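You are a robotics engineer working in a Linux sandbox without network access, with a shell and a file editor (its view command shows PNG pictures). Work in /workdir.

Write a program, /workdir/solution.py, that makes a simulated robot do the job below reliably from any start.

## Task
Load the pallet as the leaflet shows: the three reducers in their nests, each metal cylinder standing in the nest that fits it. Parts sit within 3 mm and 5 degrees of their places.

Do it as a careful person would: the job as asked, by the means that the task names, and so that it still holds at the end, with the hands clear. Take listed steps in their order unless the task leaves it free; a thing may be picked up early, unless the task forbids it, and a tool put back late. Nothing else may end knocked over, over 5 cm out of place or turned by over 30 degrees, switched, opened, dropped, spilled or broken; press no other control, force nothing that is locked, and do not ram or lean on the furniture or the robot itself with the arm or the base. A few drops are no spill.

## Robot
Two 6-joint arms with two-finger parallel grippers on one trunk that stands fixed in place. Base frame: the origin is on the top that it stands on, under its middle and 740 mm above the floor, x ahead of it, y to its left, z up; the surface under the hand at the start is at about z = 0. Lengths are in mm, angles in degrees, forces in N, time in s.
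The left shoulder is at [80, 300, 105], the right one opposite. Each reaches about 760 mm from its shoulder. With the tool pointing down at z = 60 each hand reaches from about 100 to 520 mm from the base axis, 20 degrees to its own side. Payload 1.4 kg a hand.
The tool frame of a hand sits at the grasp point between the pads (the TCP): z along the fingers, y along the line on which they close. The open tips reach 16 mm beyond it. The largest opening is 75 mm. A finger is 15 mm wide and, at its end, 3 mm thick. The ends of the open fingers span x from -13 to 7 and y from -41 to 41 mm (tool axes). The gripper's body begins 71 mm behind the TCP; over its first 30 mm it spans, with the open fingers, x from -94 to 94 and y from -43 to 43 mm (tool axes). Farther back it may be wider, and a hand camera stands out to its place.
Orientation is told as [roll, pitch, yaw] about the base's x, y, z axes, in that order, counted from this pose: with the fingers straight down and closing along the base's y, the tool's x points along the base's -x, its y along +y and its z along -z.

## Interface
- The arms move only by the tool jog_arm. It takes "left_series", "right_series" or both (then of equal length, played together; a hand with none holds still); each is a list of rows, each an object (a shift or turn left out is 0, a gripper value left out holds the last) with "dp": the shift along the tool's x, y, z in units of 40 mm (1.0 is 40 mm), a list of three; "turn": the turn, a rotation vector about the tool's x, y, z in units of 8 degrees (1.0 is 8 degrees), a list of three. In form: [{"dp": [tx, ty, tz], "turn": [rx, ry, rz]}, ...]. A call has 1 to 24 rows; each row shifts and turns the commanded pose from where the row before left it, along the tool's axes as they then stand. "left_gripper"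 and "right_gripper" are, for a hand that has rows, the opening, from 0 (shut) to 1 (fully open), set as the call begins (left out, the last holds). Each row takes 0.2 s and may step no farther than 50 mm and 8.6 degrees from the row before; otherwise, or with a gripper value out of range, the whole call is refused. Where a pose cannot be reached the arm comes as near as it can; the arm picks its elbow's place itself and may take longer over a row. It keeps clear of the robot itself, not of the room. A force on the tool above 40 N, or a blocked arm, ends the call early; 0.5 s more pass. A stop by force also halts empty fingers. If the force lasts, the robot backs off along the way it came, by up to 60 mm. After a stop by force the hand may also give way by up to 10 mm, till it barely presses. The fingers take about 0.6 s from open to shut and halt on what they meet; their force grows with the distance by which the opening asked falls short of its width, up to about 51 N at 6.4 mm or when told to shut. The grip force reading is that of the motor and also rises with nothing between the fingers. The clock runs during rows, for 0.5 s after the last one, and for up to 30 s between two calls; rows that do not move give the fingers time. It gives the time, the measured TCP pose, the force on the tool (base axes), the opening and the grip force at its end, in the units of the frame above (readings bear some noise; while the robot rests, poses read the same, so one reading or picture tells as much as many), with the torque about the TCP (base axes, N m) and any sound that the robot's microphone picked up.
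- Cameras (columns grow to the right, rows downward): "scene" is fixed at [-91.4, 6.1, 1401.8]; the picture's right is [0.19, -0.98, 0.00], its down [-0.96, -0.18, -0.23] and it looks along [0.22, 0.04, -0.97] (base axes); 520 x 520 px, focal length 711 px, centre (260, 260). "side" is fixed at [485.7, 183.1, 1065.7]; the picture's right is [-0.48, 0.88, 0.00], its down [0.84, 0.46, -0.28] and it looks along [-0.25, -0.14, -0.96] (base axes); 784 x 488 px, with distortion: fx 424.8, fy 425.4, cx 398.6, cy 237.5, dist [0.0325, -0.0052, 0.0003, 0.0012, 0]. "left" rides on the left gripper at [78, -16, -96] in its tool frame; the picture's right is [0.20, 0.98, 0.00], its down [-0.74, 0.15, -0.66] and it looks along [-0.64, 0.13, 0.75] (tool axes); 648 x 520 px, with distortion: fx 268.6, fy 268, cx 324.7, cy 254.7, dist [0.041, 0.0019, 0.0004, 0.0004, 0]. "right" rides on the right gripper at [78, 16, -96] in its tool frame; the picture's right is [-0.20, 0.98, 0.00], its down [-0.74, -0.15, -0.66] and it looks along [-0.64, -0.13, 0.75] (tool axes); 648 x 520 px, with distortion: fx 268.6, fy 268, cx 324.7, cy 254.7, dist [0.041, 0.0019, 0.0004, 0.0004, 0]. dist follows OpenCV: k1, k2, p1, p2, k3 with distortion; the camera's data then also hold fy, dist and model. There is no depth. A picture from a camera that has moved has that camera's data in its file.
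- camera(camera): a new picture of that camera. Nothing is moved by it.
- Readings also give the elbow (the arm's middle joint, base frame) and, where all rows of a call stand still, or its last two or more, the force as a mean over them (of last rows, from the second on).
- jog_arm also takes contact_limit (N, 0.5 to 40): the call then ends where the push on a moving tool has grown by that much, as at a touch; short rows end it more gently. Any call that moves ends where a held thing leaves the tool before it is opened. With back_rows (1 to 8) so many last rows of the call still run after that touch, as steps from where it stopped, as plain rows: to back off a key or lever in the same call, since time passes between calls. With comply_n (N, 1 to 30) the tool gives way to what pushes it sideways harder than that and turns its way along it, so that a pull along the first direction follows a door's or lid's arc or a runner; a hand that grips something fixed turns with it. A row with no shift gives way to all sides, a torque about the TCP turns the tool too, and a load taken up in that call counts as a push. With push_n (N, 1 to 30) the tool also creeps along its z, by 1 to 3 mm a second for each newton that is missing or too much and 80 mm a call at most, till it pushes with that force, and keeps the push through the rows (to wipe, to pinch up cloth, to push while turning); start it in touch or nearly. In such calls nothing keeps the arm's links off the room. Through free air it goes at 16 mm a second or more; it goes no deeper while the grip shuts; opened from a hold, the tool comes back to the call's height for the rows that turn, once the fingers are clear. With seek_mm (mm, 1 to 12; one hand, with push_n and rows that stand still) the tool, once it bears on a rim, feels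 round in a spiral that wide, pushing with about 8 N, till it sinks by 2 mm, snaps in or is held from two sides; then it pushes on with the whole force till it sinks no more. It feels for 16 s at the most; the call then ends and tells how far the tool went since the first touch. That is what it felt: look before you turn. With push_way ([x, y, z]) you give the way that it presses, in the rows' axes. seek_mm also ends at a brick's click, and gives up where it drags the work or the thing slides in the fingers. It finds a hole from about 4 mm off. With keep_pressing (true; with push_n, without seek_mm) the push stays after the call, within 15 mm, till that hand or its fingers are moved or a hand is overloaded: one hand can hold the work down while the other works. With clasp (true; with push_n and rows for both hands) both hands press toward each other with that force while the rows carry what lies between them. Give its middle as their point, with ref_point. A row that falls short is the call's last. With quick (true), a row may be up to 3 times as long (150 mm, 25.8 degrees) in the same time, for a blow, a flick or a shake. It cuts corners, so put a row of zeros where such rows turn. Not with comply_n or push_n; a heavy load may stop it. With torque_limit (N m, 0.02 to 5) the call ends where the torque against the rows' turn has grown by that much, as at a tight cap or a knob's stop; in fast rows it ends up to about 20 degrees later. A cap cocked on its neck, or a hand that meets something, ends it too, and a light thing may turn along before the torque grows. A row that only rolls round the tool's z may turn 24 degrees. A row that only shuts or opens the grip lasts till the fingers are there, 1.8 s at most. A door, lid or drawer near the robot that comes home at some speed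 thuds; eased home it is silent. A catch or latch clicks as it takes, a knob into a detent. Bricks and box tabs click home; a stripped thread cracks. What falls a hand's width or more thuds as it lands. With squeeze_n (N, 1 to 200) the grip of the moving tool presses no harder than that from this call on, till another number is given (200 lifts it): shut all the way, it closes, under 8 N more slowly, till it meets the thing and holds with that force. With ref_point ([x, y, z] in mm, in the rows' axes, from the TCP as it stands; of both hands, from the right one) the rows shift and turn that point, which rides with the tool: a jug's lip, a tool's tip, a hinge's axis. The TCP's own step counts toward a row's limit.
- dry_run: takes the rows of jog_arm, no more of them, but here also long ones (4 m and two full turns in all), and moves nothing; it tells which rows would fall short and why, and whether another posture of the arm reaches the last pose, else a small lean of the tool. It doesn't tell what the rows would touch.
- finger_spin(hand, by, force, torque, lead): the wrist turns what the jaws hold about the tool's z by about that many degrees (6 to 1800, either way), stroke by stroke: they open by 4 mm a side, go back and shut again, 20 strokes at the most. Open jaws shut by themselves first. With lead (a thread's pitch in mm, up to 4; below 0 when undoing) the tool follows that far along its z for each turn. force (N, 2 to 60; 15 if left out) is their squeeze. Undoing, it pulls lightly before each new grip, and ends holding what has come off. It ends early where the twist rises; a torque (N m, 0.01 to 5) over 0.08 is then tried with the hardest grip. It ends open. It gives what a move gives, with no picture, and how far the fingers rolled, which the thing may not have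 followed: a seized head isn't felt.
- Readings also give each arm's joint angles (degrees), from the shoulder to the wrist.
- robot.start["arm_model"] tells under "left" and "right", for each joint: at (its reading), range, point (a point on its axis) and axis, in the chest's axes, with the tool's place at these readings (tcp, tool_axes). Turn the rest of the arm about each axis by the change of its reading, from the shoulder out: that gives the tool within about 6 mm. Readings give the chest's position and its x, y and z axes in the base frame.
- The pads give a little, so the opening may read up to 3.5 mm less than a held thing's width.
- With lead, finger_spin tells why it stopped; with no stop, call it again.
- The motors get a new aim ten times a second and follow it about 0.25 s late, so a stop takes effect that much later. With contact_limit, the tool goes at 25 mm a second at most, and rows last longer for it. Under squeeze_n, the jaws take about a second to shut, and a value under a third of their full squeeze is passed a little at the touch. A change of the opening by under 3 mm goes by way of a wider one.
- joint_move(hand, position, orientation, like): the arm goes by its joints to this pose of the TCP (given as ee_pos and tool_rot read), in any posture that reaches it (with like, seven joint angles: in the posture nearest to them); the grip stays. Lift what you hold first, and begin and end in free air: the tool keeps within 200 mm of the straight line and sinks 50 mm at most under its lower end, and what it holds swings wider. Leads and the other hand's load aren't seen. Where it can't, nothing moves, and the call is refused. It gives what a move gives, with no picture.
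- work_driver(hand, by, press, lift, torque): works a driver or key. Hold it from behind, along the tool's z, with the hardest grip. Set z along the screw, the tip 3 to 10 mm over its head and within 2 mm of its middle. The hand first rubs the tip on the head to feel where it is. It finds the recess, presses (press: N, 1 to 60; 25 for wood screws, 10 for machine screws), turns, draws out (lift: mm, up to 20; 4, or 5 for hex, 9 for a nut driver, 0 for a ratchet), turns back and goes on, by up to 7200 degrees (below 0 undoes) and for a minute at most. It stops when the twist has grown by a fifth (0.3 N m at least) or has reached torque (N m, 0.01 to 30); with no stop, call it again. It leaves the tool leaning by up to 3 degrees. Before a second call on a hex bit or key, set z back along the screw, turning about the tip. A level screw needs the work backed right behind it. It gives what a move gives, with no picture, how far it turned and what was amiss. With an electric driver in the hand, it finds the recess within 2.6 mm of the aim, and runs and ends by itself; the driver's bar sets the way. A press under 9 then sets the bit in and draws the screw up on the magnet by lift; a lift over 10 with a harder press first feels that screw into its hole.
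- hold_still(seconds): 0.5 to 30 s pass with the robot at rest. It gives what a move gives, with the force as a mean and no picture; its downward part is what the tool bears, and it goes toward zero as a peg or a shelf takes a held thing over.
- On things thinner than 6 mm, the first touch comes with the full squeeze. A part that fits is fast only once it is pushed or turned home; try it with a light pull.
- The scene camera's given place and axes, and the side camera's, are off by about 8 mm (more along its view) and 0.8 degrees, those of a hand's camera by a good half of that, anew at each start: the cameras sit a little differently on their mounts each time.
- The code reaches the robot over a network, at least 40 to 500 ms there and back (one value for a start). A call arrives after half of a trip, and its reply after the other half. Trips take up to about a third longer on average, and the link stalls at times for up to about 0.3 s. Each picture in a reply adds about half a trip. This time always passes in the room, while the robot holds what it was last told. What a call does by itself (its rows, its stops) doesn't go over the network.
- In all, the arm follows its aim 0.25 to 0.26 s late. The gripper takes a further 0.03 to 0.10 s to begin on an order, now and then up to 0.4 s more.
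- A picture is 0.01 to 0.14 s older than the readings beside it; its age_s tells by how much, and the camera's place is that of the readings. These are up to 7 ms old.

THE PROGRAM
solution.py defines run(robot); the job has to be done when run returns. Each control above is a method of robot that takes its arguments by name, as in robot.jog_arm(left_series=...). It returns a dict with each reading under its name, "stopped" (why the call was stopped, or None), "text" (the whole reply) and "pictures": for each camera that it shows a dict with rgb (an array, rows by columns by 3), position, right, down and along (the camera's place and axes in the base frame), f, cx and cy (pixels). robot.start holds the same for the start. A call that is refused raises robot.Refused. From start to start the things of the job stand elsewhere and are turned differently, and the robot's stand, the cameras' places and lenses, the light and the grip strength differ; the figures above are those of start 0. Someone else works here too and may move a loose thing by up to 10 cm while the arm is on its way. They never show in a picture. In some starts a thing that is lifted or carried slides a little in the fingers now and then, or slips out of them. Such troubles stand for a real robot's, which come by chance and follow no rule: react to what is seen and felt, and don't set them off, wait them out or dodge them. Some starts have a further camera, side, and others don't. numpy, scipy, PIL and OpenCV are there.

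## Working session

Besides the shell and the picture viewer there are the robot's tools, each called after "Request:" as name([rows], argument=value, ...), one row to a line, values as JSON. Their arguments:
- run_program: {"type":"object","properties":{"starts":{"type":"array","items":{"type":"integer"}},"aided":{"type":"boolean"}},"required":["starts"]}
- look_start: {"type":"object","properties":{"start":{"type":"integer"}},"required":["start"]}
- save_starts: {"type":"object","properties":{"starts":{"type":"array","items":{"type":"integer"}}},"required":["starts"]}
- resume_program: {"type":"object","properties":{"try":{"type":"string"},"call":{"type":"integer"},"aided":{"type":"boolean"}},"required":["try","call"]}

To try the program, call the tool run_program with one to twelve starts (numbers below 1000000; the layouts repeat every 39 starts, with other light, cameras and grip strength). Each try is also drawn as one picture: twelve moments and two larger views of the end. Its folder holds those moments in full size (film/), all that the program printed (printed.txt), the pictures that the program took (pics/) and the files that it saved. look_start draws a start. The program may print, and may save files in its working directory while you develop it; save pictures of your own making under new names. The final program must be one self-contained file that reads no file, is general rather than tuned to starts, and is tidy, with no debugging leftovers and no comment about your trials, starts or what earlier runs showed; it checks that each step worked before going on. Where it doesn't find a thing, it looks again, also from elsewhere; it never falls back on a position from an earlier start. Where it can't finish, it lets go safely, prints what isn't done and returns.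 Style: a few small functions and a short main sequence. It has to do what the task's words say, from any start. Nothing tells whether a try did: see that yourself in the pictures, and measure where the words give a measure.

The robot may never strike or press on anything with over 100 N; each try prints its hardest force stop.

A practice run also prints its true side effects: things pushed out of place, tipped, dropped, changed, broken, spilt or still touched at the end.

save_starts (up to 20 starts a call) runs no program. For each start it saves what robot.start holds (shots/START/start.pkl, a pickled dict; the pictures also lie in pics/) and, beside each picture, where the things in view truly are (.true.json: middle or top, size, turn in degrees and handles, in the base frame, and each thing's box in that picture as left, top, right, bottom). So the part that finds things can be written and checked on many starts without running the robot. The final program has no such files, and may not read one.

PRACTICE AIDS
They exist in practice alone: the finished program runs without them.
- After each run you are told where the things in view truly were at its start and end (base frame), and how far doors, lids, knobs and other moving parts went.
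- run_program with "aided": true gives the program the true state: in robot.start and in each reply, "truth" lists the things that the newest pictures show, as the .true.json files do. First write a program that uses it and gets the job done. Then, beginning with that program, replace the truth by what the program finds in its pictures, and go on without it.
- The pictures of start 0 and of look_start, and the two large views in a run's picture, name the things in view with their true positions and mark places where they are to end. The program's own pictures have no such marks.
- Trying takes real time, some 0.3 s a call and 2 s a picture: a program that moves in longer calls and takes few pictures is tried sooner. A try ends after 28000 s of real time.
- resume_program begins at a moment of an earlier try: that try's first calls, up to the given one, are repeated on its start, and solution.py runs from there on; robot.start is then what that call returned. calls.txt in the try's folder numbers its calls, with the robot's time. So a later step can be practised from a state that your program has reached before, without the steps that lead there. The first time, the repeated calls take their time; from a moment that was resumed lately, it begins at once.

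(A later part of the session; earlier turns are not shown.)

```bash
cd /workdir && cat src/70_survey.py src/80_planning.py
```

```text
# ---------------------------------------------------------------- calibration and survey

OFFSET_DOUBT = np.array([1, 1, 1, 3, 3, 1.5])
MOUNT_DOUBT = np.array([1, 1, 1.5, 0.4, 0.4, 0.4])
FOUND = 0.4    # the least score of a part that is really there
PLAY = np.array([0.8, 0.8, 0.8, 0.2, 0.2, 0.2])    # of a hand camera's pose around what the calibration predicts


def calibrate_mount(arm, views):
    """Finds the camera's true place on the hand from where the open fingers lie in its pictures."""
    view = copy(arm.first_view)
    view.image = np.percentile([seen.image for seen in views], 85, axis=0).astype(np.float32)
    view.pose, view.hidden = arm.given_mount, view.border
    fingers = finger_outline(arm.opening)
    shifts = [np.arange(-12, 13, 2), np.arange(-12, 13, 2), np.arange(-15, 16, 5), 0, 0, 0]
    frame = view.search(lambda eye: fingers, np.eye(4), view.pose, shifts, blur=2)
    fit = view.fit(lambda eye: fingers, frame, (5, 5, 5, 0.4, 0.4, 0.4), reaches=(5, 4, 3, 2), signed=True)
    arm.mount = inv(fit.frame) @ arm.given_mount
    return fit.share


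def sight_pallet(view, pallet, turn):
    """Fits the pallet in a picture whose camera may be turned by so many degrees from its believed pose."""
    turns = np.linspace(-turn, turn, 2 * int(turn) + 1)
    pallet = view.search(pallet_outline, pallet, view.pose, [0, 0, 0, turns, turns, turns[::3] / 2], blur=2)
    return view.fit(pallet_outline, pallet, (30, 30, 30, 4, 4, 4), view.pose, (7, 6, 4, 3, 2, 2), signed=True)


def calibrate_arms(cell, sightings):
    """Finds the joints' offsets, the cameras' mounts and the pallet's place that agree best with all sightings."""
    mounts, pallet = [arm.mount for arm in cell.arms], cell.pallet

    def misses(guess):
        cell.pallet = pallet @ flat_pose(*guess[:3])
        result = []
        for arm, mount, (offsets, change) in zip(cell.arms, mounts, guess[3:].reshape(2, 2, 6)):
            arm.offsets, arm.mount = offsets, mount @ pose(change[:3], change[3:])
            result += [offsets / OFFSET_DOUBT, change / MOUNT_DOUBT]
        for view, seen, weight in sightings:
            miss = cell.pallet @ inv(seen)
            miss = inv(forward(view.arm.side, view.readings + view.arm.offsets) @ view.arm.mount) @ miss
            result.append(weight @ np.r_[miss[:3, 3], rotation_vector(miss)])
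        return np.concatenate(result)

    rough = least_squares(misses, np.zeros(27), loss="soft_l1", f_scale=2)
    return misses(least_squares(misses, rough.x, loss="cauchy", f_scale=2).x)


def sightings_of(pallet, views, turn):
    sightings = []
    for view in views:
        view.update()
        if view.sight(apply(pallet, list(NESTS.values()))).sum() > 0.8:
            fit = sight_pallet(view, pallet, turn)
            if fit.share > 0.7 and fit.count > 180:
                spread = 4 * inv(fit.weight + 1e-6 * np.eye(6)) + np.diag(PLAY ** 2)
                sightings.append((view, inv(view.pose) @ fit.frame, np.linalg.cholesky(inv(spread)).T))
    return sightings


def sweep(cell, count):
    """Hand camera pictures of all of the table that is within reach."""
    views, spots = [], TABLE[::5, ::5].reshape(-1, 3)
    for arm in cell.arms:
        near = (norm((spots - arm_base(arm.side))[:, :2], axis=1) < 600) & (spots[:, 1] * SIDES[arm.side] > -50)
        views += cell.look_around(arm, spots[near], count)
    return views


def find_pallet(cell, views):
    """Looks for the pallet with the fixed cameras, with the arms in other poses, and at last in these views."""
    guesses = [guess_pallet(view) for view in cell.fixed_views()]
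    for arm in cell.arms * 2:
        if max(score for score, _ in guesses) < 4.2:
            cell.look_around(arm, TABLE[40:41, 160], 1, choice=20)
            guesses += [guess_pallet(view) for view in cell.fixed_views()]
    if max(score for score, _ in guesses) < 4.2:
        guesses += [guess_pallet(view) for view in views]
    score, cell.pallet = max(guesses, key=lambda guess: guess[0])
    if score < 2.5:
        raise Trouble("the pallet was not found")


def calibrate(cell, views):
    """Calibrates both arms on the pallet, and adds the pictures that it takes for this to views."""
    for arm in cell.arms:
        calibrate_mount(arm, [view for view in views if view.arm is arm])
    sightings = sightings_of(cell.pallet, views, 9)
    for arm in cell.arms[::-1]:
        for attempt in range(8):
            if attempt < 2 or sum(view.arm is arm for view, _, _ in sightings) < 3:
                views += cell.look_around(arm, apply(cell.pallet, [*NESTS.values(), BAR[1]]), 1, choice=60)
                sightings += sightings_of(cell.pallet, views[-1:], 9)
    if len({view.arm for view, _, _ in sightings}) < 2:
        raise Trouble("a hand camera does not see the pallet")
    calibrate_arms(cell, sightings)
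    for view in views:
        view.update()


def resting_poses(cell, part, spots):
    """Random middles and axes of a part's body over these spots: standing or lying, and by the pallet also leaning."""
    random, (length, height) = cell.random, part.body
    headings = random.uniform(0, np.pi, 14 * len(spots))
    middles = [spots + z * UP for z in {height, length / 2}] + [np.tile(spots, (14, 1)) + part.radius * UP]
    axes = [np.tile(UP, (len(spots), 1))] * (len(middles) - 1) + [np.c_[np.cos(headings), np.sin(headings), 0 * headings]]
    on_pallet = np.tile(spots[(abs(apply(inv(cell.pallet), spots)[:, :2]) < (PLATE_LENGTH / 2 + 30, 85)).all(1)], (300, 1))
    middles.append(on_pallet + random.uniform(10, NEST_TOP + 18 + height, (len(on_pallet), 1)) * UP)
    axes.append(unit(random.normal(size=on_pallet.shape) * (1, 1, 1.5)))
    return np.concatenate(middles), np.concatenate(axes)


def locate(cell, part, views, spots):
    """The best score of a part in any pose over these spots, and that pose. The best poses are varied and tried again."""
    middles, axes = resting_poses(cell, part, spots)
    length, height = part.body
    for spread in (4, 4, 3, 3, 2, 2, 1.5, 1, 0.5):
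        lowest = middles[:, 2] - part.radius * norm(axes[:, :2], axis=1) - length / 2 * abs(axes[:, 2])
        room = cell.gaps(balls(middles, min(part.radius, length / 2)), cell.own_nest(part))
        middles, axes = (values[(lowest > -10) & (room > -8)] for values in (middles, axes))
        scores = evidence(views, part, middles, axes, blur=max(spread / 2, 1))
        best = np.argsort(-scores)[:int(100 * spread)]
        changes = cell.random.normal(size=(2, 30, len(best), 3)) * spread * np.linspace(0, 1, 30)[:, None, None]
        middles, axes = (middles[best] + changes[0]).reshape(-1, 3), unit(axes[best] + changes[1] / 25).reshape(-1, 3)
    frame = pointing(middles[0], axes[0] * np.copysign(1, axes[0, 2])) @ pose(-height * UP)
    if part.bore:
        frame = max(frame, part.turned_over(frame), key=lambda tried: barrel_score(views, part, tried) + tried[2, 2] / 5)
    log("locate", scores.max(), frame[:3, 3], frame[:3, 2])
    return scores.max(), pose((*frame[:2, 3], 0)) if lean(frame) < 10 and frame[2, 3] < 10 else frame


def barrel_score(views, part, frame):
    """How well the pictures show a reducer's narrow end where this pose has it, from 0 to 1."""
    scores = [0]
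    for view in views:
        edges = part.all_edges(apply(inv(frame), view.eye))
        agrees, seen = view.agreement(view.edge_field(1.5), placed(frame, edges[edges[:, 0, 2] < part.rim - 1]))
        scores += list(agrees[seen])
    return np.mean(scores)


def find_part(cell, part, near):
    """Finds a part however it stands or lies: by close looks around this point, and else all over the table."""
    spots, overview = TABLE.reshape(-1, 3), []
    spots = spots[cdist(spots, [arm_base(side) for side in SIDES]).min(1) < 650]
    for attempt in range(6):
        distance = norm((spots - near)[:, :2], axis=1)
        around = spots[distance < (60 if attempt else 130)]
        score, frame = locate(cell, part, cell.look_around(cell.nearest_arm(near), around[::9], 4), around)
        if score > FOUND:
            return cell.note(part, frame)
        spots = spots[distance > (25 if attempt else 0)]
        overview += sweep(cell, 5) if attempt % 2 == 0 else []
        near = locate(cell, part, overview, spots)[1][:3, 3]
    raise Trouble(f"the {part.name} was not found")


def survey(cell):
    """Calibrates the arms and finds the pallet, the leaflet and all parts."""
    for arm in cell.arms:
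        arm.move(PARKED)
    views = sweep(cell, 8)
    find_pallet(cell, views)
    calibrate(cell, views)
    cell.leaflet = find_leaflet(views)
    for part in sorted(PARTS, key=lambda part: (part.hue is None, -part.radius)):
        free = cell.gaps(balls(TABLE + 5 * UP, part.radius - 10)).reshape(TABLE.shape[:2]) > 0
        score, spot = find_standing(views, part, free)
        log("standing", part.name, score, spot)
        if score > FOUND:
            cell.note(part, pose(spot))
        else:
            find_part(cell, part, spot)


# ---------------------------------------------------------------- choosing arm and grip

# The fingers' angles to a part's axis: for loading it, for standing it up, and for any other handling after a fall.
TILTS, RAISING_TILTS = (-3, 4, 11, 18, 25, 32, 39), (45, 52, 60, 68, -45, -52)
OTHER_TILTS = (80, 92, 104, 116, 128, 136, -64, -76, -88, -100, -112, -124, -134)
CARRY_HEIGHT, LOOK_DISTANCE = 115.0, 115.0
RELAY_COST, DETOUR_COST = 4.0, 40.0


@dataclass
class Stance:
    """How an arm holds a part in some place."""
    cost: float
    arm: Arm
    part: Part
    frame: np.ndarray    # the part's pose
    grip: np.ndarray     # the tool's pose in that

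    @property
    def tool(self):
        return self.frame @ self.grip

    def backed(self, distance):
        """The joint angles with the tool drawn back along its fingers."""
        return self.arm.raised(self.tool @ pose((0, 0, -distance)), 0)

    def lifted(self):
        """The joint angles with the part above all others."""
        return self.arm.raised(self.tool, CARRY_HEIGHT - apply(self.frame, self.part.rims())[:, 2].min())


def cramped(spots):
    """Which spots are so near the robot's body that the arms may refuse to go there."""
    return cdist(spots[:, :2], FIXTURES[:, :2]).min(1) < 190


def strain(joints):
    return max(abs(joints[0]) - 55, 0) / 8 + abs(joints[4] - 90) / 40 + abs(joints[5]) / 70 + 15 / max(joint_room(joints), 1)


def best_stance(cell, arm, part, frame, grip):
    """The way to turn the hand about a part that keeps it clearest of the joints' stops and of other things."""
    in_nest = norm((frame - cell.seat(part))[:3, 3]) < 6
    but = cell.own_nest(part) if in_nest else [part]
    stances = [Stance(0, arm, part, end @ flat_pose(0, 0, spin), grip)
               for end in part.ends_up(frame) for spin in range(0, 360, 10)]
    options = [(inverse(arm.side, stance.tool), stance) for stance in stances if stance.tool[2, 2] < -0.3]
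    best = Stance(np.inf, arm, part, frame, grip)
    for joints, stance in sorted((option for option in options if arm.room(option[0]) > 4), key=lambda option: strain(option[0])):
        if strain(joints) > best.cost:
            break
        above = inverse(arm.side, pose((part.rim + 12 if in_nest else 20) * UP) @ stance.tool)
        way = [stance.backed(LOOK_DISTANCE), stance.lifted(), stance.backed(45), above, joints]
        if min(map(arm.room, way)) < 3:
            continue
        gap = min(cell.clearance(arm, step, part.opening, but, loaded=False) for step in way)
        stance.cost = max(strain(joints), strain(above)) + 50 / gap if gap > 1 else np.inf
        stance.cost += cell.random.uniform(0, cell.setbacks)
        if stance.cost < best.cost and (not cramped(frame[None, :3, 3]) or arm.allows([tucked(way[0])] + way)):
            best = stance
    return best


def grips_at(cell, part, frame, arms, tilts=TILTS):
    """The stances in which these arms can take hold of a part in this pose, the best first."""
    stances = []
    for arm, tilt in product(arms, tilts):
        stances.append(best_stance(cell, arm, part, frame, part.grip(tilt)))
        stances[-1].cost += min(abs(tilt - 18) / 8, 4)
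    return sorted((stance for stance in stances if stance.cost < np.inf), key=lambda stance: stance.cost)


def best_transfer(cell, stances, goal):
    """Which of these stances takes the part to goal at the least cost: that cost, and the stance."""
    best = np.inf, None
    for stance in stances:
        if stance.cost < best[0]:
            cost = stance.cost + best_stance(cell, stance.arm, stance.part, goal, stance.grip).cost
            best = (cost, stance) if cost < best[0] else best
    return best


def open_spots(cell, part, arms, distance, count):
    """Free spots of the table, some way apart, that are roomy and about this far from the arms' feet."""
    spots = TABLE[20:115:4, 50:-50:4].reshape(-1, 3)
    room = np.minimum(cell.gaps(balls(spots + 5 * UP, part.radius), [part]), cell.to_walls(spots) - 100)
    stretch = abs(cdist(spots[:, :2], [arm_base(arm.side)[:2] for arm in arms]) - distance).max(1)
    costs, chosen = stretch / 60 + 100 / np.maximum(room, 1) + 100 * cramped(spots), []
    while len(chosen) < count and costs.min() < 15:
        chosen.append(spots[costs.argmin()])
        costs[norm(spots - chosen[-1], axis=1) < 45] = np.inf
    return chosen


def resting_places(cell, part, arm):
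    """Poses on the table for a part that this arm holds: standing, or else lying crosswise so that it can be stood up."""
    places = [pose(spot) for distance in (330, 430) for spot in open_spots(cell, part, [arm], distance, 3)]
    for spot, sign in product(open_spots(cell, part, [arm], 280, 12), (1, -1)):
        crosswise = sign * unit(np.cross(UP, spot - arm_base(arm.side)))
        places.append(pointing(spot + part.radius * UP, crosswise) @ pose(-part.body[1] * UP))
    return places


def onward_cost(cell, part, place):
    """About what it costs to take a part from this place on the table to its nest."""
    if lean(place) > 45:
        stances = grips_at(cell, part, place, [cell.nearest_arm(place[:3, 3])], RAISING_TILTS[:3])
        return best_transfer(cell, stances, pose((*place[:2, 3], 0)))[0] + 2 * DETOUR_COST
    stances = grips_at(cell, part, place, cell.arms, TILTS[1::2])
    return min([best_transfer(cell, stances, cell.seat(part))[0]] + [stance.cost + DETOUR_COST for stance in stances])


def plan(cell, part):
    """The stance for picking a part up, and where to set it down on the way, if no arm does well in one go."""
    start, seat = cell.places[part], cell.seat(part)
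    least, chosen = best_transfer(cell, grips_at(cell, part, start, cell.arms), seat)
    stop = None
    if least > 3 * RELAY_COST:
        first = grips_at(cell, part, start, cell.arms, TILTS + (RAISING_TILTS + OTHER_TILTS) * bool(lean(start) > 10))
        last = grips_at(cell, part, seat, cell.arms)
        arms = [stance.arm for stance in first[:1] + last[:1]]
        between = [pose(spot) for spot in open_spots(cell, part, arms, 300, 6)] if first and last else []
        for place in between and between + resting_places(cell, part, arms[0]):
            cost, stance = best_transfer(cell, first, place)
            if cost + 2 * RELAY_COST < least:
                cost += RELAY_COST + onward_cost(cell, part, place)
                if cost < least:
                    least, chosen, stop = cost, stance, place
    if chosen is None:
        raise Trouble(f"no arm can take the {part.name} to its nest")
    return chosen, stop
```

```bash
cd /workdir && cat src/85_handling.py src/90_main.py; cat dev/tail_dev.py dev/replay.py dev/t_loc.py dev/sol.py
```

```text
# ---------------------------------------------------------------- picking up

def spot_part(view, part, frame):
    """The pose of a part in a picture from some way off."""
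    shifts = np.stack(np.meshgrid(*[np.arange(-36, 37, 2.0)] * 2, 0), -1).reshape(-1, 3)
    scores = likeness(view, part, apply(frame, part.body[1] * UP) + shifts, frame[:3, 2]) - norm(shifts, axis=1) / 300
    log("spot", scores.max(), shifts[scores.argmax()])
    if scores.max() < 0.2:
        raise Trouble(f"the {part.name} is no longer where it was seen")
    return pose(shifts[scores.argmax()]) @ frame


def track(view, part, frame, in_front, turn):
    """The pose of a part that is within a few millimetres, and about so many degrees, of frame."""
    pivot, shifts = frame @ pose(part.height / 2 * UP), np.arange(-4, 5, 2)
    frame = view.search(part.all_edges, frame, pivot, [shifts, shifts, shifts / 2, 0, 0, 0], blur=1)
    fit = view.fit(part.outline, frame, (5, 5, 3, turn, turn, 0.01), pivot, (4, 3, 2, 2), in_front=in_front)
    log("pick", fit.share, fit.frame[:3, 3], lean(fit.frame))
    if fit.share < 0.3:
        raise Trouble(f"the {part.name} is no longer where it was seen")
    return fit.frame


def look_from(cell, stance):
    """A picture of a stance's place from some way off, with the fingers open."""
    cell.park(cell.other(stance.arm))
    stance.arm.set_opening(stance.part.opening)
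    cell.travel(stance.arm, stance.backed(LOOK_DISTANCE))
    return stance.arm.look()


def approach(cell, stance):
    """Steers the open fingers around a part by sight."""
    arm, part, standing = stance.arm, stance.part, lean(stance.frame) < 1
    view = look_from(cell, stance)
    stance.frame = spot_part(view, part, stance.frame)
    for step in range(8):
        in_front = cell.tubes(but=cell.own_nest(part))
        stance.frame = track(view, part, stance.frame, in_front, 0.01 if standing or step > 1 else 4)
        distance = norm(stance.tool[:3, 3] - view.tool[:3, 3])
        log("    miss", (inv(view.tool) @ stance.tool)[:3, 3])
        if distance < 1.5 + 0.5 * step:
            return
        if step == 0:
            arm.reach(stance.backed(45), tolerance=6)
        else:
            if distance > 30:
                arm.reach(stance.backed(20), tolerance=4)
            arm.reach(stance.backed(0), tolerance=1.5)
        view = arm.look()
    raise Trouble(f"the fingers did not get around the {part.name}")


def take(cell, stance):
    """Closes the fingers on a part and lifts it."""
    arm, part = stance.arm, stance.part
    arm.set_opening(0)
    log("grip", arm.opening, 2 * part.radius)
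    if not arm.holds(part):
        raise Trouble(f"the fingers did not close on the {part.name}")
    arm.part, arm.held, arm.empty_lag = part, inv(stance.grip), arm.lag.copy()
    del cell.places[part]
    arm.move(arm.raised(stance.tool, 55), pace=0.5)
    arm.reach(stance.lifted(), tolerance=8, pace=1)


# ---------------------------------------------------------------- putting down

def look_with_load(arm):
    """A picture that measures anew how the part sits in the fingers, and then has that part masked."""
    view, part = arm.look(), arm.part
    bare = copy(view)
    bare.hidden = view.border
    frame = view.tool @ arm.held
    pivot = pose(view.tool[:3, 3] - frame[:3, 3]) @ frame
    slides = [np.arange(-9, 10, 1.5), 0, np.arange(-18, 7, 1.5), 0, np.arange(-12, 13, 3), 0]
    stayed, slid = (bare.fit(part.outline, start, (3, 1, 3, 0.4, 1.5, 0.01), pivot, (5, 3, 2, 2))
                    for start in (frame, bare.search(part.outline, frame, pivot, slides, blur=1)))
    fit = slid if slid.share > stayed.share + 0.1 else stayed
    log("held", stayed.share, slid.share, (inv(frame) @ fit.frame)[:3, 3], rotation_vector(inv(frame) @ fit.frame))
    if fit.share > 0.3:
        arm.held = inv(view.tool) @ fit.frame
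    view.hide(apply(view.tool @ arm.held, part.rims(16)))
    return view


def carry(cell, arm, places):
    """Takes the held part to above the first of these poses that will do; gives the pose that it is to have there."""
    for place in places:
        stance = best_stance(cell, arm, arm.part, place, inv(arm.held))
        if stance.cost < np.inf:
            cell.travel(arm, stance.lifted())
            return stance.frame
    raise Trouble(f"the {arm.part.name} cannot be set down as it is held")


def lower(arm, goal, beyond):
    """Lowers the held part to the level of goal, never aiming far below where it is; gives the height that is left."""
    start = arm.tool

    def height(tool):
        return (tool @ arm.held - goal)[2, 3]

    for step in range(6):
        aim = max(height(arm.tool) - 15 - 2 * step, -beyond)
        arm.move(inverse(arm.side, pose((aim - height(start)) * UP) @ start), pace=0.15, free=False)
        log("   lower", aim, (inv(goal) @ arm.tool @ arm.held)[:3, 3])
        if aim == -beyond:
            break
    return height(arm.tool)


def let_go(cell, arm, place):
    """Opens the fingers and draws them back a little."""
    arm.set_opening(arm.part.opening)
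    cell.note(arm.release(), place)
    arm.move(arm.raised(arm.tool @ pose((0, 0, -45)), 0), pace=0.6)


def back_off(arm):
    """Raises the hand till its fingers, and what they hold, are above all parts."""
    rise = CARRY_HEIGHT - arm.spheres(arm.joints, arm.opening)[:, 2].min()
    if rise > 0:
        arm.move(arm.raised(arm.tool, rise), pace=0.7)


def set_down(cell, arm, places):
    """Puts the held part on the table in one of these poses."""
    part, frame = arm.part, carry(cell, arm, places)
    for height in (45, 16):
        look_with_load(arm)
        arm.reach(arm.raised(frame @ inv(arm.held), height), tolerance=3)
    lower(arm, frame, beyond=14)
    arm.move(arm.joints, free=False)
    let_go(cell, arm, frame)
    back_off(arm)
    if lean(frame) > 45:
        find_part(cell, part, frame[:3, 3])


def track_pallet(view, pallet, nest, load):
    """Fits the pallet with this load in a close picture of one nest."""
    outline, pivot, shifts = partial(pallet_outline, load=load), pallet @ pose(nest), np.arange(-12, 13, 2)
    frame = view.search(outline, pallet, pivot, [shifts, shifts, shifts[4:9:2], 0, 0, 0], blur=1)
    fit = view.fit(outline, frame, (4, 4, 3, 0.5, 0.5, 1), pivot, (5, 3, 2, 2))
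    log("pallet", fit.share, fit.count, (inv(pallet) @ fit.frame @ pose(nest))[:3, 3] - nest, rotation_vector(inv(pallet) @ fit.frame))
    return fit


def line_up(cell, arm, pallet, aim):
    """Brings the held part by sight to just over aim, its pose on the pallet; gives the pallet's pose as last seen."""
    part = arm.part
    for step in range(12):
        view = look_with_load(arm)
        fit = track_pallet(view, pallet, NESTS[part.nest], cell.seated)
        if fit.share > 0.5 and fit.count > 40:
            pallet = fit.frame
        elif step > 0 or view.shows(apply(pallet @ aim, part.rims())).all():
            raise Trouble("the pallet is no longer where it was seen")
        now = inv(pallet @ aim) @ view.tool @ arm.held
        miss, height = norm(now[:2, 3]), now[2, 3] - part.rim
        log("   line", now[:3, 3], lean(now), arm.opening)
        if height < 9 and miss < 1 + 0.15 * step and lean(now) < 3:
            return pallet
        far = height > 40 or miss > 12 or lean(now) > 6
        tool = pallet @ aim @ inv(arm.held)
        if lean(now) < 2.5 and not far:
            tool = pose((pallet @ aim - view.tool @ arm.held)[:3, 3]) @ view.tool
        arm.reach(arm.raised(tool, part.rim + (20 if far else 5)), tolerance=3 if far else 1)
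    raise Trouble(f"the {part.name} could not be lined up")


def insert(cell, arm):
    """Lines the held part up over its nest and lowers it in; if it sticks, it aims a little differently."""
    part, pallet = arm.part, cell.pallet
    seat = inv(pallet) @ carry(cell, arm, [cell.seat(part)])
    for ahead in (-0.9, -0.9, 0.6, -2.4, -0.9):
        pallet = line_up(cell, arm, pallet, seat @ pose((ahead, 0, 0)))
        over = arm.joints
        if lower(arm, pallet @ seat, beyond=4) < 5:
            let_go(cell, arm, cell.seat(part))
            return pallet
        arm.move(over, pace=0.3, free=False)
    raise Trouble(f"the {part.name} does not go into its nest")


def is_seated(cell, view, pallet, part):
    """Whether a close picture shows this part down in its nest."""
    load, nest = {part, *cell.seated}, NESTS[part.nest]
    pallet = track_pallet(view, pallet, nest, load).frame
    seat = pallet @ pose(nest)
    fit = view.fit(partial(seated_outline, part=part, load=load), pallet, (0.7, 0.7, 4, 0.7, 0.7, 0.01), seat, (4, 3, 2, 2))
    miss = inv(seat) @ fit.frame @ pose(nest)
    log("seated", part.name, fit.share, fit.count, miss[:3, 3])
    return fit.share > 0.45 and norm(miss[:3, 3] - UP) < 3


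# ---------------------------------------------------------------- the job

def advance(cell, part):
    """Takes a part to its nest, or to a better place on its way there."""
    stance, stop = plan(cell, part)
    arm = stance.arm
    log("PLAN", part.name, arm.side, stance.cost, np.degrees(np.arctan2(stance.grip[0, 2], -stance.grip[2, 2])), stop if stop is None else np.r_[stop[:3, 3], lean(stop)])
    approach(cell, stance)
    take(cell, stance)
    if stop is not None:
        return set_down(cell, arm, [stop] + resting_places(cell, part, arm))
    pallet = insert(cell, arm)
    if not is_seated(cell, arm.look(), pallet, part):
        raise Trouble(f"the {part.name} is not seen down in its nest")
    cell.seated.append(part)
    back_off(arm)


def free_hands(cell):
    """Leaves both hands empty, open and raised; what they still hold is put on the table."""
    for arm in cell.arms:
        if arm.part and arm.holds(arm.part):
            back_off(arm)
            set_down(cell, arm, resting_places(cell, arm.part, arm))
        elif arm.part:
            cell.note(arm.part, arm.tool @ arm.held)
            arm.release()
        if 3 < arm.opening < OPEN - 5:
            arm.set_opening(arm.opening + 12)
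        back_off(arm)
        arm.set_opening(OPEN)


def relocate_pallet(cell):
    """Looks whether the pallet is still in its place, and else where it is now."""
    for _ in range(3):
        nests = apply(cell.pallet, list(NESTS.values()))
        views = cell.look_around(cell.nearest_arm(cell.pallet[:3, 3]), nests, 2)
        fit = max((track_pallet(view, cell.pallet, PLATE_TOP * UP, cell.seated) for view in views), key=lambda fit: fit.count)
        if fit.share > 0.7 and fit.count > 150:
            cell.pallet = flat_pose(*fit.frame[:2, 3], bearing(fit.frame[:, 0]))
            return cell.places.update({part: cell.seat(part) for part in cell.seated})
        find_pallet(cell, views)
    raise Trouble("the pallet was not found")


def review(cell, part):
    """Takes a new look at a part's nest, from a second side if need be, and tells whether the part sits in it."""
    for stance in grips_at(cell, part, cell.seat(part), cell.arms, TILTS[1::2])[:2]:
        if is_seated(cell, look_from(cell, stance), cell.pallet, part):
            return True
    return False


def take_stock(cell, part):
    """After a trouble: frees the hands and looks where the pallet and this part are now."""
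    free_hands(cell)
    relocate_pallet(cell)
    near = cell.places[part][:3, 3]
    if part not in cell.seated and norm((near - cell.seat(part)[:3, 3])[:2]) < 30 and review(cell, part):
        cell.note(part, cell.seat(part))
        cell.seated.append(part)
    if part not in cell.seated:
        find_part(cell, part, near)


def load(cell, part, troubled=False):
    """Gets one part into its nest, with as many tries as are reasonable."""
    cell.setbacks = 0
    for _ in range(12):
        try:
            if troubled:
                take_stock(cell, part)
            troubled = False
            if part in cell.seated:
                return
            advance(cell, part)
        except (Trouble, cell.robot.Refused) as trouble:
            print(f"Looking again: {trouble}.")
            troubled, cell.setbacks = True, cell.setbacks + 1
    raise Trouble(f"the {part.name} could not be loaded")


def inspect(cell):
    """Looks at all parts once more, and loads those again that are not down in their nests."""
    for part in sorted(PARTS, key=lambda part: part.nest):
        if not review(cell, part):
            cell.seated.remove(part)
            load(cell, part, troubled=True)


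def withdraw(cell):
    """Leaves the hands empty and parked."""
    for _ in range(3):
        with suppress(Trouble, cell.robot.Refused):
            free_hands(cell)
            return [cell.park(arm) for arm in cell.arms]


def run(robot):
    cell = Cell(robot)
    try:
        survey(cell)
        for part in PARTS:
            load(cell, part)
        inspect(cell)
    except (Trouble, robot.Refused) as trouble:
        print(f"Stopped: {trouble}.")
    withdraw(cell)
    missing = [part.name for part in PARTS if part not in cell.seated]
    print("Not done: " + ", ".join(missing) if missing else "The pallet is loaded.")


import pickle
_LOG=[]
def log(*a):
    f=lambda x:(np.array2string(x,precision=1,suppress_small=True,floatmode='fixed') if isinstance(x,np.ndarray) else f'{x:.2f}' if isinstance(x,(float,np.floating)) else str(x))
    _LOG.append(f'[{len(_SPY.log)}] '+' '.join(map(f,a)))
class Spy:
    def __init__(s,robot): s.r=robot;s.start=robot.start;s.log=[];s.Refused=robot.Refused
    def __getattr__(s,n):
        def f(**k):
            r=getattr(s.r,n)(**k);s.log.append((n,k,{a:({c:{x:y for x,y in q.items() if x!='rgb'} for c,q in b.items()} if a=='pictures' else b) for a,b in r.items()}))
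            if r.get('stopped'):log('STOP',r['time'],r['text'].split('\n')[-1])
            return r
        return f
_run=run;_print=print
def print(*a): log('PRINT',*a);_print(*a)
def run(robot):
    global _SPY
    _SPY=Spy(robot)
    try: _run(_SPY)
    finally:
        open('trace.txt','w').write('\n'.join(_LOG))
        pickle.dump((_SPY.start,_SPY.log),open('log.pkl','wb'))
from sol import *
from cam import truth
import glob
class R: pass
def load_run(s,run=None):
    f=sorted(glob.glob(f'/workdir/runs/{run or "0*"}_start{s}/log.pkl'))[-1]
    r=R();r.start,log=pickle.load(open(f,'rb'));cell=Cell(r);fixed=[];views=[]
    A={a.side:a for a in cell.arms}
    for n,k,rep in log:
        if n=='camera':
            c=k['camera'];p=rep['pictures'][c]
            if c in A:
                a=A[c];a.readings=inverse(c,camera_pose(p)@inv(a.given_mount));views.append(HandView(p,a))
            else: fixed.append(View(p))
        elif 'left_ee_pos' in rep:
            for a in cell.arms:a.read(rep)
    return cell,fixed,views
def ready(s):
    cell,fixed,views=load_run(s);tr=truth(s)
    cell.pallet,cell.leaflet,C=pickle.load(open(f'/tmp/cal{s}.pkl','rb'))
    for a,c in zip(cell.arms,C):a.offsets,a.mount=c
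    for v in views:v.update()
    t=tr['loading'];X=cell.pallet@inv(flat_pose(*t['centre'][:2],t['yaw']))
    true={p:apply(X,[*tr[p.name.split()[0]]['centre'][:2],0]) for p in PARTS}
    return cell,fixed,views,true
def load_log(d):
    d=sorted(glob.glob(f'/workdir/runs/{d}*'))[-1]
    st,lg=pickle.load(open(d+'/log.pkl','rb'))
    files=[f for f in sorted(glob.glob(d+'/pics/*.png'),key=lambda f:int(f.split('/')[-1].split('_')[0])) if not f.split('/')[-1].startswith('000')];i=0
    for n,k,r in lg:
        for c,q in r.get('pictures',{}).items():
            assert files[i].endswith(c+'.png');q['file']=files[i];i+=1
    return st,lg
def with_rgb(r):
    r=dict(r);r['pictures']={c:dict(q,rgb=cv2.imread(q['file'])[:,:,::-1]) for c,q in r.get('pictures',{}).items()};return r
class Player:
    """Returns logged replies in order."""
    class Refused(Exception): pass
    def __init__(s,d): s.start,s.log=load_log(d);s.i=0
    def __getattr__(s,n):
        def f(**k):
            m,kk,r=s.log[s.i];s.i+=1
            assert m==n,(s.i,m,n);return with_rgb(r)
        return f
# t_loc.py run part from to: locate() on the hand pictures of these calls, compared with the truth
from replay import *
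import sys,time,os
def state(d,upto):
    """calibration of a run, by replaying its own solution's survey"""
    f=f'/tmp/state_{d}.pkl'
    if not os.path.exists(f):
        src=open(sorted(glob.glob(f'/workdir/runs/{d}*'))[-1]+'/solution.py').read().split('\nimport pickle\n')[0]
        G={'log':lambda*a:None,'__name__':'__main__'};exec(src,G);c=G['Cell'](Player(d));G['survey'](c)
        pl={p.name:(v if v.ndim==2 else pose(v)) for p,v in getattr(c,'places',getattr(c,'feet',None)).items()}
        pickle.dump((c.pallet,c.leaflet,[(a.offsets,a.mount) for a in c.arms],pl),open(f,'wb'))
    st,lg=load_log(d);r=R();r.start=st;cell=Cell(r)
    cell.pallet,cell.leaflet,C,pl=pickle.load(open(f,'rb'))
    for a,c in zip(cell.arms,C):a.offsets,a.mount=c
    for p in PARTS: cell.note(p,pl[p.name])
    return cell,lg
def hand_views(cell,lg,lo,hi):
    A={a.side:a for a in cell.arms};views=[]
    for i,(n,k,rep) in enumerate(lg,1):
        if 'left_ee_pos' in rep:
            for a in cell.arms:a.read(rep)
        if lo<=i<=hi and n=='camera' and k['camera'] in A:
            a=A[k['camera']];p=with_rgb(rep)['pictures'][a.side]
            a.readings=inverse(a.side,camera_pose(p)@inv(a.given_mount));views.append(HandView(p,a))
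    return views
def show(views,part,frame,h=110):
    from t_set import crop
    return [crop(v,overlay(v,placed(frame,part.outline(apply(inv(frame),v.eye))),sc=2),apply(frame,[0,0,part.height/2]),h) for v in views]
if __name__=='__main__':
    ims=[]
    for d,nm,lo,hi,near in (('015_start7','copper',245,312,(359,-409,0)),('015_start10','green',150,212,(210,-73,0))):
        cell,lg=state(d,lo);part=[p for p in PARTS if p.name.startswith(nm)][0]
        for p in PARTS[:PARTS.index(part)]: cell.note(p,cell.seat(p));cell.seated.append(p)
        cell.places.pop(part);views=hand_views(cell,lg,lo,hi)
        near=np.array(near,float);arm=cell.nearest_arm(near)
        best=sorted([v for v in views if v.arm is arm],key=lambda v:-v.sight(near[None])[0])[:4]
        spots=TABLE.reshape(-1,3);t=time.time()
        s,f=locate(cell,part,best,spots[norm(spots-near,axis=1)<130]);print(d,[round(v.sight(near[None])[0],2) for v in best],s,apply(f,[0,0,part.height/2]),f[:3,2],lean(f),time.time()-t)
        ims+=show(best,part,f)
        t=time.time();spots=spots[cdist(spots, [arm_base(side) for side in SIDES]).min(1) < 650]
        s,f=locate(cell,part,views[:10],spots);print('  all',s,apply(f,[0,0,part.height/2]),f[:3,2],time.time()-t)
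    sheet(ims,4)
import glob as _g
exec(compile(''.join(open(f).read() for f in sorted(_g.glob('/workdir/src/*.py'))),'/workdir/solution.py','exec'))
import pickle
def log(*a): pass
np.set_printoptions(suppress=True,linewidth=200,precision=2)
def overlay(view,edges,im=None,sc=1,col=(0,255,0)):
    if im is None: im=cv2.resize((255*(view.image[:,:,::-1].clip(0,255)/255)**.7).astype(np.uint8),None,fx=sc,fy=sc,interpolation=cv2.INTER_CUBIC)
    px=view.pixels(edges[:,0]);hid=view.sample(view.hidden,px)
    for p,h in zip(px,hid): cv2.circle(im,(int((p[0]+.5)*sc),int((p[1]+.5)*sc)),1 if sc>1 else 0,(0,0,255) if h else col,-1)
    return im
def sheet(ims,cols,name='a'):
    H=max(i.shape[0] for i in ims);W=max(i.shape[1] for i in ims)
    ims=[cv2.copyMakeBorder(i,0,H-i.shape[0],0,W-i.shape[1],0) for i in ims]
    while len(ims)%cols: ims.append(ims[0]*0)
    cv2.imwrite(f'/workdir/view/{name}.png',np.vstack([np.hstack(ims[i:i+cols]) for i in range(0,len(ims),cols)]))
```

```bash
cd /workdir && for d in runs/016* runs/017*; do echo == $d; grep -E "locate|PRINT|standing" $d/trace.txt | awk '!/standing/ || $0 ~ / 0\.[0-4]/' | cut -c1-150; done; cat dev/t_true.py dev/t_set.py dev/t_pic.py; ls runs/017_start13
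```

```text
== runs/016_start10
[48] standing blue reducer 0.73 [455.0 240.0   0.0]
[48] standing red reducer 0.65 [270.0 580.0   0.0]
[48] standing green reducer 0.77 [330.0 390.0   0.0]
[48] standing brass cylinder 0.63 [375.0 175.0   0.0]
[48] standing copper cylinder 0.60 [435.0  20.0   0.0]
[48] standing aluminium cylinder 0.74 [ 425.0 -175.0    0.0]
[48] standing steel cylinder 0.40 [ 500.0 -170.0    0.0]
[59] locate 0.57 [ 497.0 -172.1   -4.4] [0.0 0.0 1.0]
[86] PRINT Looking again: the blue reducer slipped out of the fingers.
[101] locate 0.53 [383.2 239.6  26.7] [-1.0 -0.0  0.3]
== runs/016_start4
[47] standing blue reducer 0.63 [555.0 330.0   0.0]
[47] standing red reducer 0.79 [355.0 300.0   0.0]
[47] standing green reducer 0.74 [465.0 295.0   0.0]
[47] standing brass cylinder 0.64 [ 400.0 -200.0    0.0]
[47] standing copper cylinder 0.50 [ 250.0 -305.0    0.0]
[47] standing aluminium cylinder 0.53 [ 220.0 -200.0    0.0]
[47] standing steel cylinder 0.37 [ 515.0 -300.0    0.0]
[56] locate 0.59 [ 515.4 -301.1   -2.6] [-0.0  0.0  1.0]
[299] PRINT The pallet is loaded.
== runs/016_start6
[50] standing blue reducer 0.72 [460.0 200.0   0.0]
[50] standing red reducer 0.61 [440.0 315.0   0.0]
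[50] standing green reducer 0.67 [160.0 495.0   0.0]
[50] standing brass cylinder 0.61 [435.0 -80.0   0.0]
[50] standing copper cylinder 0.63 [ 160.0 -225.0    0.0]
[50] standing aluminium cylinder 0.62 [ 440.0 -190.0    0.0]
[50] standing steel cylinder 0.41 [470.0  15.0   0.0]
[225] PRINT Looking again: the copper cylinder slipped out of the fingers.
== runs/016_start7
[48] standing blue reducer 0.74 [325.0 285.0   0.0]
[48] standing red reducer 0.64 [525.0 250.0   0.0]
[48] standing green reducer 0.69 [185.0 275.0   0.0]
[48] standing brass cylinder 0.63 [ 160.0 -380.0    0.0]
[48] standing copper cylinder 0.66 [ 350.0 -420.0    0.0]
[48] standing aluminium cylinder 0.63 [415.0 -70.0   0.0]
[48] standing steel cylinder 0.60 [ 295.0 -305.0    0.0]
[320] PRINT The pallet is loaded.
== runs/017_start10
[48] standing blue reducer 0.72 [455.0 240.0   0.0]
[48] standing red reducer 0.64 [270.0 580.0   0.0]
[48] standing green reducer 0.78 [330.0 390.0   0.0]
[48] standing brass cylinder 0.64 [375.0 175.0   0.0]
[48] standing copper cylinder 0.57 [435.0  20.0   0.0]
[48] standing aluminium cylinder 0.74 [ 425.0 -175.0    0.0]
[48] standing steel cylinder 0.39 [ 500.0 -170.0    0.0]
[59] locate 0.56 [ 498.0 -171.6   -5.2] [0.0 0.0 1.0]
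[360] PRINT Looking again: the steel cylinder is no longer where it was seen.
[381] locate 0.55 [ 497.1 -171.1   -6.5] [ 0.1 -0.0  1.0]
[566] PRINT Looking again: the brass cylinder slipped out of the fingers.
[583] locate 0.47 [278.2  93.6  19.9] [0.9 0.4 0.0]
[651] PRINT Stopped: the right arm was stopped short of its goal.
[656] PRINT The pallet is loaded.
== runs/017_start12
[53] standing blue reducer 0.68 [185.0 295.0   0.0]
[53] standing red reducer 0.74 [360.0 355.0   0.0]
[53] standing green reducer 0.55 [165.0 115.0   0.0]
[53] standing brass cylinder 0.53 [ 130.0 -565.0    0.0]
[53] standing copper cylinder 0.55 [ 465.0 -310.0    0.0]
[53] standing aluminium cylinder 0.69 [ 445.0 -125.0    0.0]
[53] standing steel cylinder 0.57 [ 305.0 -350.0    0.0]
[326] PRINT The pallet is loaded.
== runs/017_start13
[48] standing blue reducer 0.80 [385.0  60.0   0.0]
[48] standing red reducer 0.70 [395.0 385.0   0.0]
[48] standing green reducer 0.69 [235.0 535.0   0.0]
[48] standing brass cylinder 0.64 [ 380.0 -330.0    0.0]
[48] standing copper cylinder 0.57 [ 405.0 -140.0    0.0]
[48] standing aluminium cylinder 0.74 [400.0 -65.0   0.0]
[48] standing steel cylinder 0.38 [495.0   0.0   0.0]
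[56] locate 0.50 [ 401.5 -111.3   29.4] [0.9 0.5 0.1]
[144] PRINT Looking again: no arm can take the steel cylinder to its nest.
[162] locate 0.30 [ 362.2 -138.4   22.7] [0.5 0.9 0.0]
[185] locate 0.66 [205.8  67.2  63.5] [0.1 0.3 1.0]
[194] locate 0.53 [172.6  50.9  22.3] [0.6 0.2 0.8]
[256] PRINT Looking again: the fingers did not close on the steel cylinder.
[272] locate 0.60 [196.4  54.0  25.0] [-0.6  0.3  0.7]
[281] PRINT Looking again: the steel cylinder is no longer where it was seen.
[298] locate 0.50 [187.9  32.4  22.4] [-0.4  0.5  0.7]
[301] PRINT Looking again: the steel cylinder is no longer where it was seen.
[304] PRINT Looking again: the left arm was stopped short of its goal.
[306] PRINT Looking again: the left arm was stopped short of its goal.
[308] PRINT Looking again: the left arm was stopped short of its goal.
[310] PRINT Looking again: the left arm was stopped short of its goal.
[312] PRINT Looking again: the left arm was stopped short of its goal.
[314] PRINT Looking again: the left arm was stopped short of its goal.
[316] PRINT Looking again: the left arm was stopped short of its goal.
[318] PRINT Looking again: the left arm was stopped short of its goal.
[318] PRINT Stopped: the steel cylinder could not be loaded.
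[324] PRINT Not done: steel cylinder, copper cylinder, aluminium cylinder, brass cylinder
== runs/017_start14
[47] standing blue reducer 0.69 [490.0  65.0   0.0]
[47] standing red reducer 0.68 [455.0 300.0   0.0]
[47] standing green reducer 0.68 [365.0 545.0   0.0]
[47] standing brass cylinder 0.56 [ 525.0 -230.0    0.0]
[47] standing copper cylinder 0.44 [450.0 -65.0   0.0]
[47] standing aluminium cylinder 0.71 [ 440.0 -375.0    0.0]
[47] standing steel cylinder 0.51 [415.0 -10.0   0.0]
[182] PRINT Looking again: the copper cylinder slipped out of the fingers.
[201] locate 0.44 [453.0 -84.7   8.4] [ 0.1 -1.0  0.0]
[244] locate 0.52 [ 371.2 -147.8    8.9] [ 0.3 -1.0  0.1]
[316] PRINT Looking again: the aluminium cylinder slipped out of the fingers.
[334] locate 0.60 [ 320.0 -236.7   23.7] [0.9 0.4 0.0]
[453] PRINT The pallet is loaded.
== runs/017_start15
[48] standing blue reducer 0.66 [470.0 275.0   0.0]
[48] standing red reducer 0.72 [370.0 220.0   0.0]
[48] standing green reducer 0.69 [225.0 205.0   0.0]
[48] standing brass cylinder 0.65 [ 375.0 -405.0    0.0]
[48] standing copper cylinder 0.55 [ 495.0 -325.0    0.0]
[48] standing aluminium cylinder 0.71 [ 285.0 -205.0    0.0]
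[48] standing steel cylinder 0.67 [ 200.0 -410.0    0.0]
[84] PRINT Looking again: the red reducer is no longer where it was seen.
[101] locate 0.71 [442.2 255.9  -6.3] [-0.0 -0.0  1.0]
[113] PRINT Looking again: the red reducer slipped out of the fingers.
[131] locate 0.67 [354.3 187.6  -6.0] [0.2 0.1 1.0]
[134] PRINT Looking again: the red reducer is no longer where it was seen.
[150] locate 0.66 [356.8 186.9  -1.5] [0.1 0.0 1.0]
[153] PRINT Looking again: the red reducer is no longer where it was seen.
[169] locate 0.62 [357.6 188.4  -3.9] [ 0.1 -0.0  1.0]
[172] PRINT Looking again: the red reducer is no longer where it was seen.
[188] locate 0.70 [356.2 185.8  -6.5] [0.1 0.0 1.0]
[191] PRINT Looking again: the red reducer is no longer where it was seen.
[207] locate 0.64 [356.8 184.9  -1.7] [0.1 0.0 1.0]
[210] PRINT Looking again: the red reducer is no longer where it was seen.
[229] locate 0.66 [356.6 189.4  -6.5] [ 0.1 -0.1  1.0]
[232] PRINT Looking again: the red reducer is no longer where it was seen.
[249] locate 0.69 [355.9 188.3  -4.7] [ 0.1 -0.0  1.0]
[252] PRINT Looking again: the red reducer is no longer where it was seen.
[269] locate 0.69 [358.7 184.4  -4.9] [0.1 0.1 1.0]
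[272] PRINT Looking again: the red reducer is no longer where it was seen.
[289] locate 0.73 [356.7 186.2  -4.8] [0.1 0.0 1.0]
[292] PRINT Looking again: the red reducer is no longer where it was seen.
[308] locate 0.60 [358.8 191.4  -5.2] [-0.1 -0.2  1.0]
[312] PRINT Looking again: the red reducer is no longer where it was seen.
[312] PRINT Stopped: the red reducer could not be loaded.
[315] PRINT Not done: red reducer, green reducer, steel cylinder, copper cylinder, aluminium cylinder, brass cylinder
== runs/017_start16
[46] standing blue reducer 0.75 [380.0 425.0   0.0]
[46] standing red reducer 0.67 [330.0 315.0   0.0]
[46] standing green reducer 0.62 [445.0 165.0   0.0]
[46] standing brass cylinder 0.46 [ 500.0 -260.0    0.0]
[46] standing copper cylinder 0.65 [ 355.0 -270.0    0.0]
[46] standing aluminium cylinder 0.53 [465.0  40.0   0.0]
[46] standing steel cylinder 0.32 [ 535.0 -325.0    0.0]
[55] locate 0.41 [ 539.6 -328.1   -6.4] [ 0.0 -0.0  1.0]
[276] PRINT Stopped: the right arm was stopped short of its goal.
[280] PRINT The pallet is loaded.
== runs/017_start17
[49] standing blue reducer 0.73 [260.0 385.0   0.0]
[49] standing red reducer 0.73 [385.0 465.0   0.0]
[49] standing green reducer 0.75 [165.0 285.0   0.0]
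[49] standing brass cylinder 0.60 [ 240.0 -360.0    0.0]
[49] standing copper cylinder 0.64 [ 180.0 -240.0    0.0]
[49] standing aluminium cylinder 0.63 [440.0  -5.0   0.0]
[49] standing steel cylinder 0.62 [ 330.0 -155.0    0.0]
[81] PRINT Looking again: the red reducer is no longer where it was seen.
[96] locate 0.78 [424.1 415.8   1.7] [ 0.0 -0.0  1.0]
[421] PRINT The pallet is loaded.
== runs/017_start6
[50] standing blue reducer 0.72 [455.0 200.0   0.0]
[50] standing red reducer 0.66 [440.0 315.0   0.0]
[50] standing green reducer 0.69 [160.0 495.0   0.0]
[50] standing brass cylinder 0.57 [435.0 -75.0   0.0]
[50] standing copper cylinder 0.61 [ 160.0 -225.0    0.0]
[50] standing aluminium cylinder 0.64 [ 435.0 -185.0    0.0]
[50] standing steel cylinder 0.41 [470.0  20.0   0.0]
[55] PRINT Looking again: the blue reducer is no longer where it was seen.
[70] locate 0.81 [455.4 121.2  -2.3] [0.1 0.0 1.0]
[111] PRINT Looking again: the red reducer slipped out of the fingers.
[126] locate 0.81 [433.7 316.5   5.3] [ 0.0 -0.0  1.0]
[424] PRINT The pallet is loaded.
# t_true.py run name from to : true pose of a thing per call
from replay import *
import sys
st,lg=load_log(sys.argv[1]);nm=sys.argv[2]
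for i in range(int(sys.argv[3]),int(sys.argv[4])+1):
    n,k,r=lg[i-1];t=r.get('truth') or [];t=t['things'] if isinstance(t,dict) else t
    x=[x for x in t if x['name'].startswith(nm)]
    sd=[s for s in SIDES if s+'_series' in k]
    print(i,n[:6],r.get('time'),*([len(k[sd[0]+'_series']),r[sd[0]+'_ee_pos'],r[sd[0]+'_grip_width']] if sd else []),*([x[0]['centre'],x[0]['tilt']] if x else []))
from replay import *
import sys
BY={p.name:p for p in PARTS}
def unpack(d):
    if isinstance(d,str): return BY.get(d,d)
    if isinstance(d,list): return [unpack(x) for x in d]
    if not isinstance(d,dict): return d
    v=View.__new__(View);v.__dict__.update(d);v.image=v.image.astype(np.float32);return v
def items(d):
    for name,i,a in pickle.load(open(f'/tmp/set_{d}.pkl','rb')): yield name,i,unpack(a)
def crop(v,im,p,h=160,sc=2):
    x,y=(sc*v.pixels(p)).astype(int);x=np.clip(x,h,im.shape[1]-h);y=np.clip(y,h,im.shape[0]-h);return im[y-h:y+h,x-h:x+h]
# montage of the pictures taken at given call numbers: t_pic.py run:call,call ...
from replay import *
import sys
ims=[]
for arg in sys.argv[2:]:
    d,calls=arg.split(':');st,lg=load_log(d)
    for c in map(int,calls.split(',')):
        while not lg[c-1][2].get('pictures'): c-=1
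        p=list(lg[c-1][2]['pictures'].values())[0];im=cv2.imread(p['file'])
        im=cv2.resize((255*(im/255)**.75).astype(np.uint8),None,fx=float(sys.argv[1]),fy=float(sys.argv[1]),interpolation=cv2.INTER_AREA)
        cv2.putText(im,f'{d}:{c}',(4,14),0,.5,(0,255,255));ims.append(im)
sheet(ims,min(len(ims),int(2/float(sys.argv[1]))))
calls.txt
film
film.png
log.pkl
pics
printed.txt
solution.py
trace.txt
```

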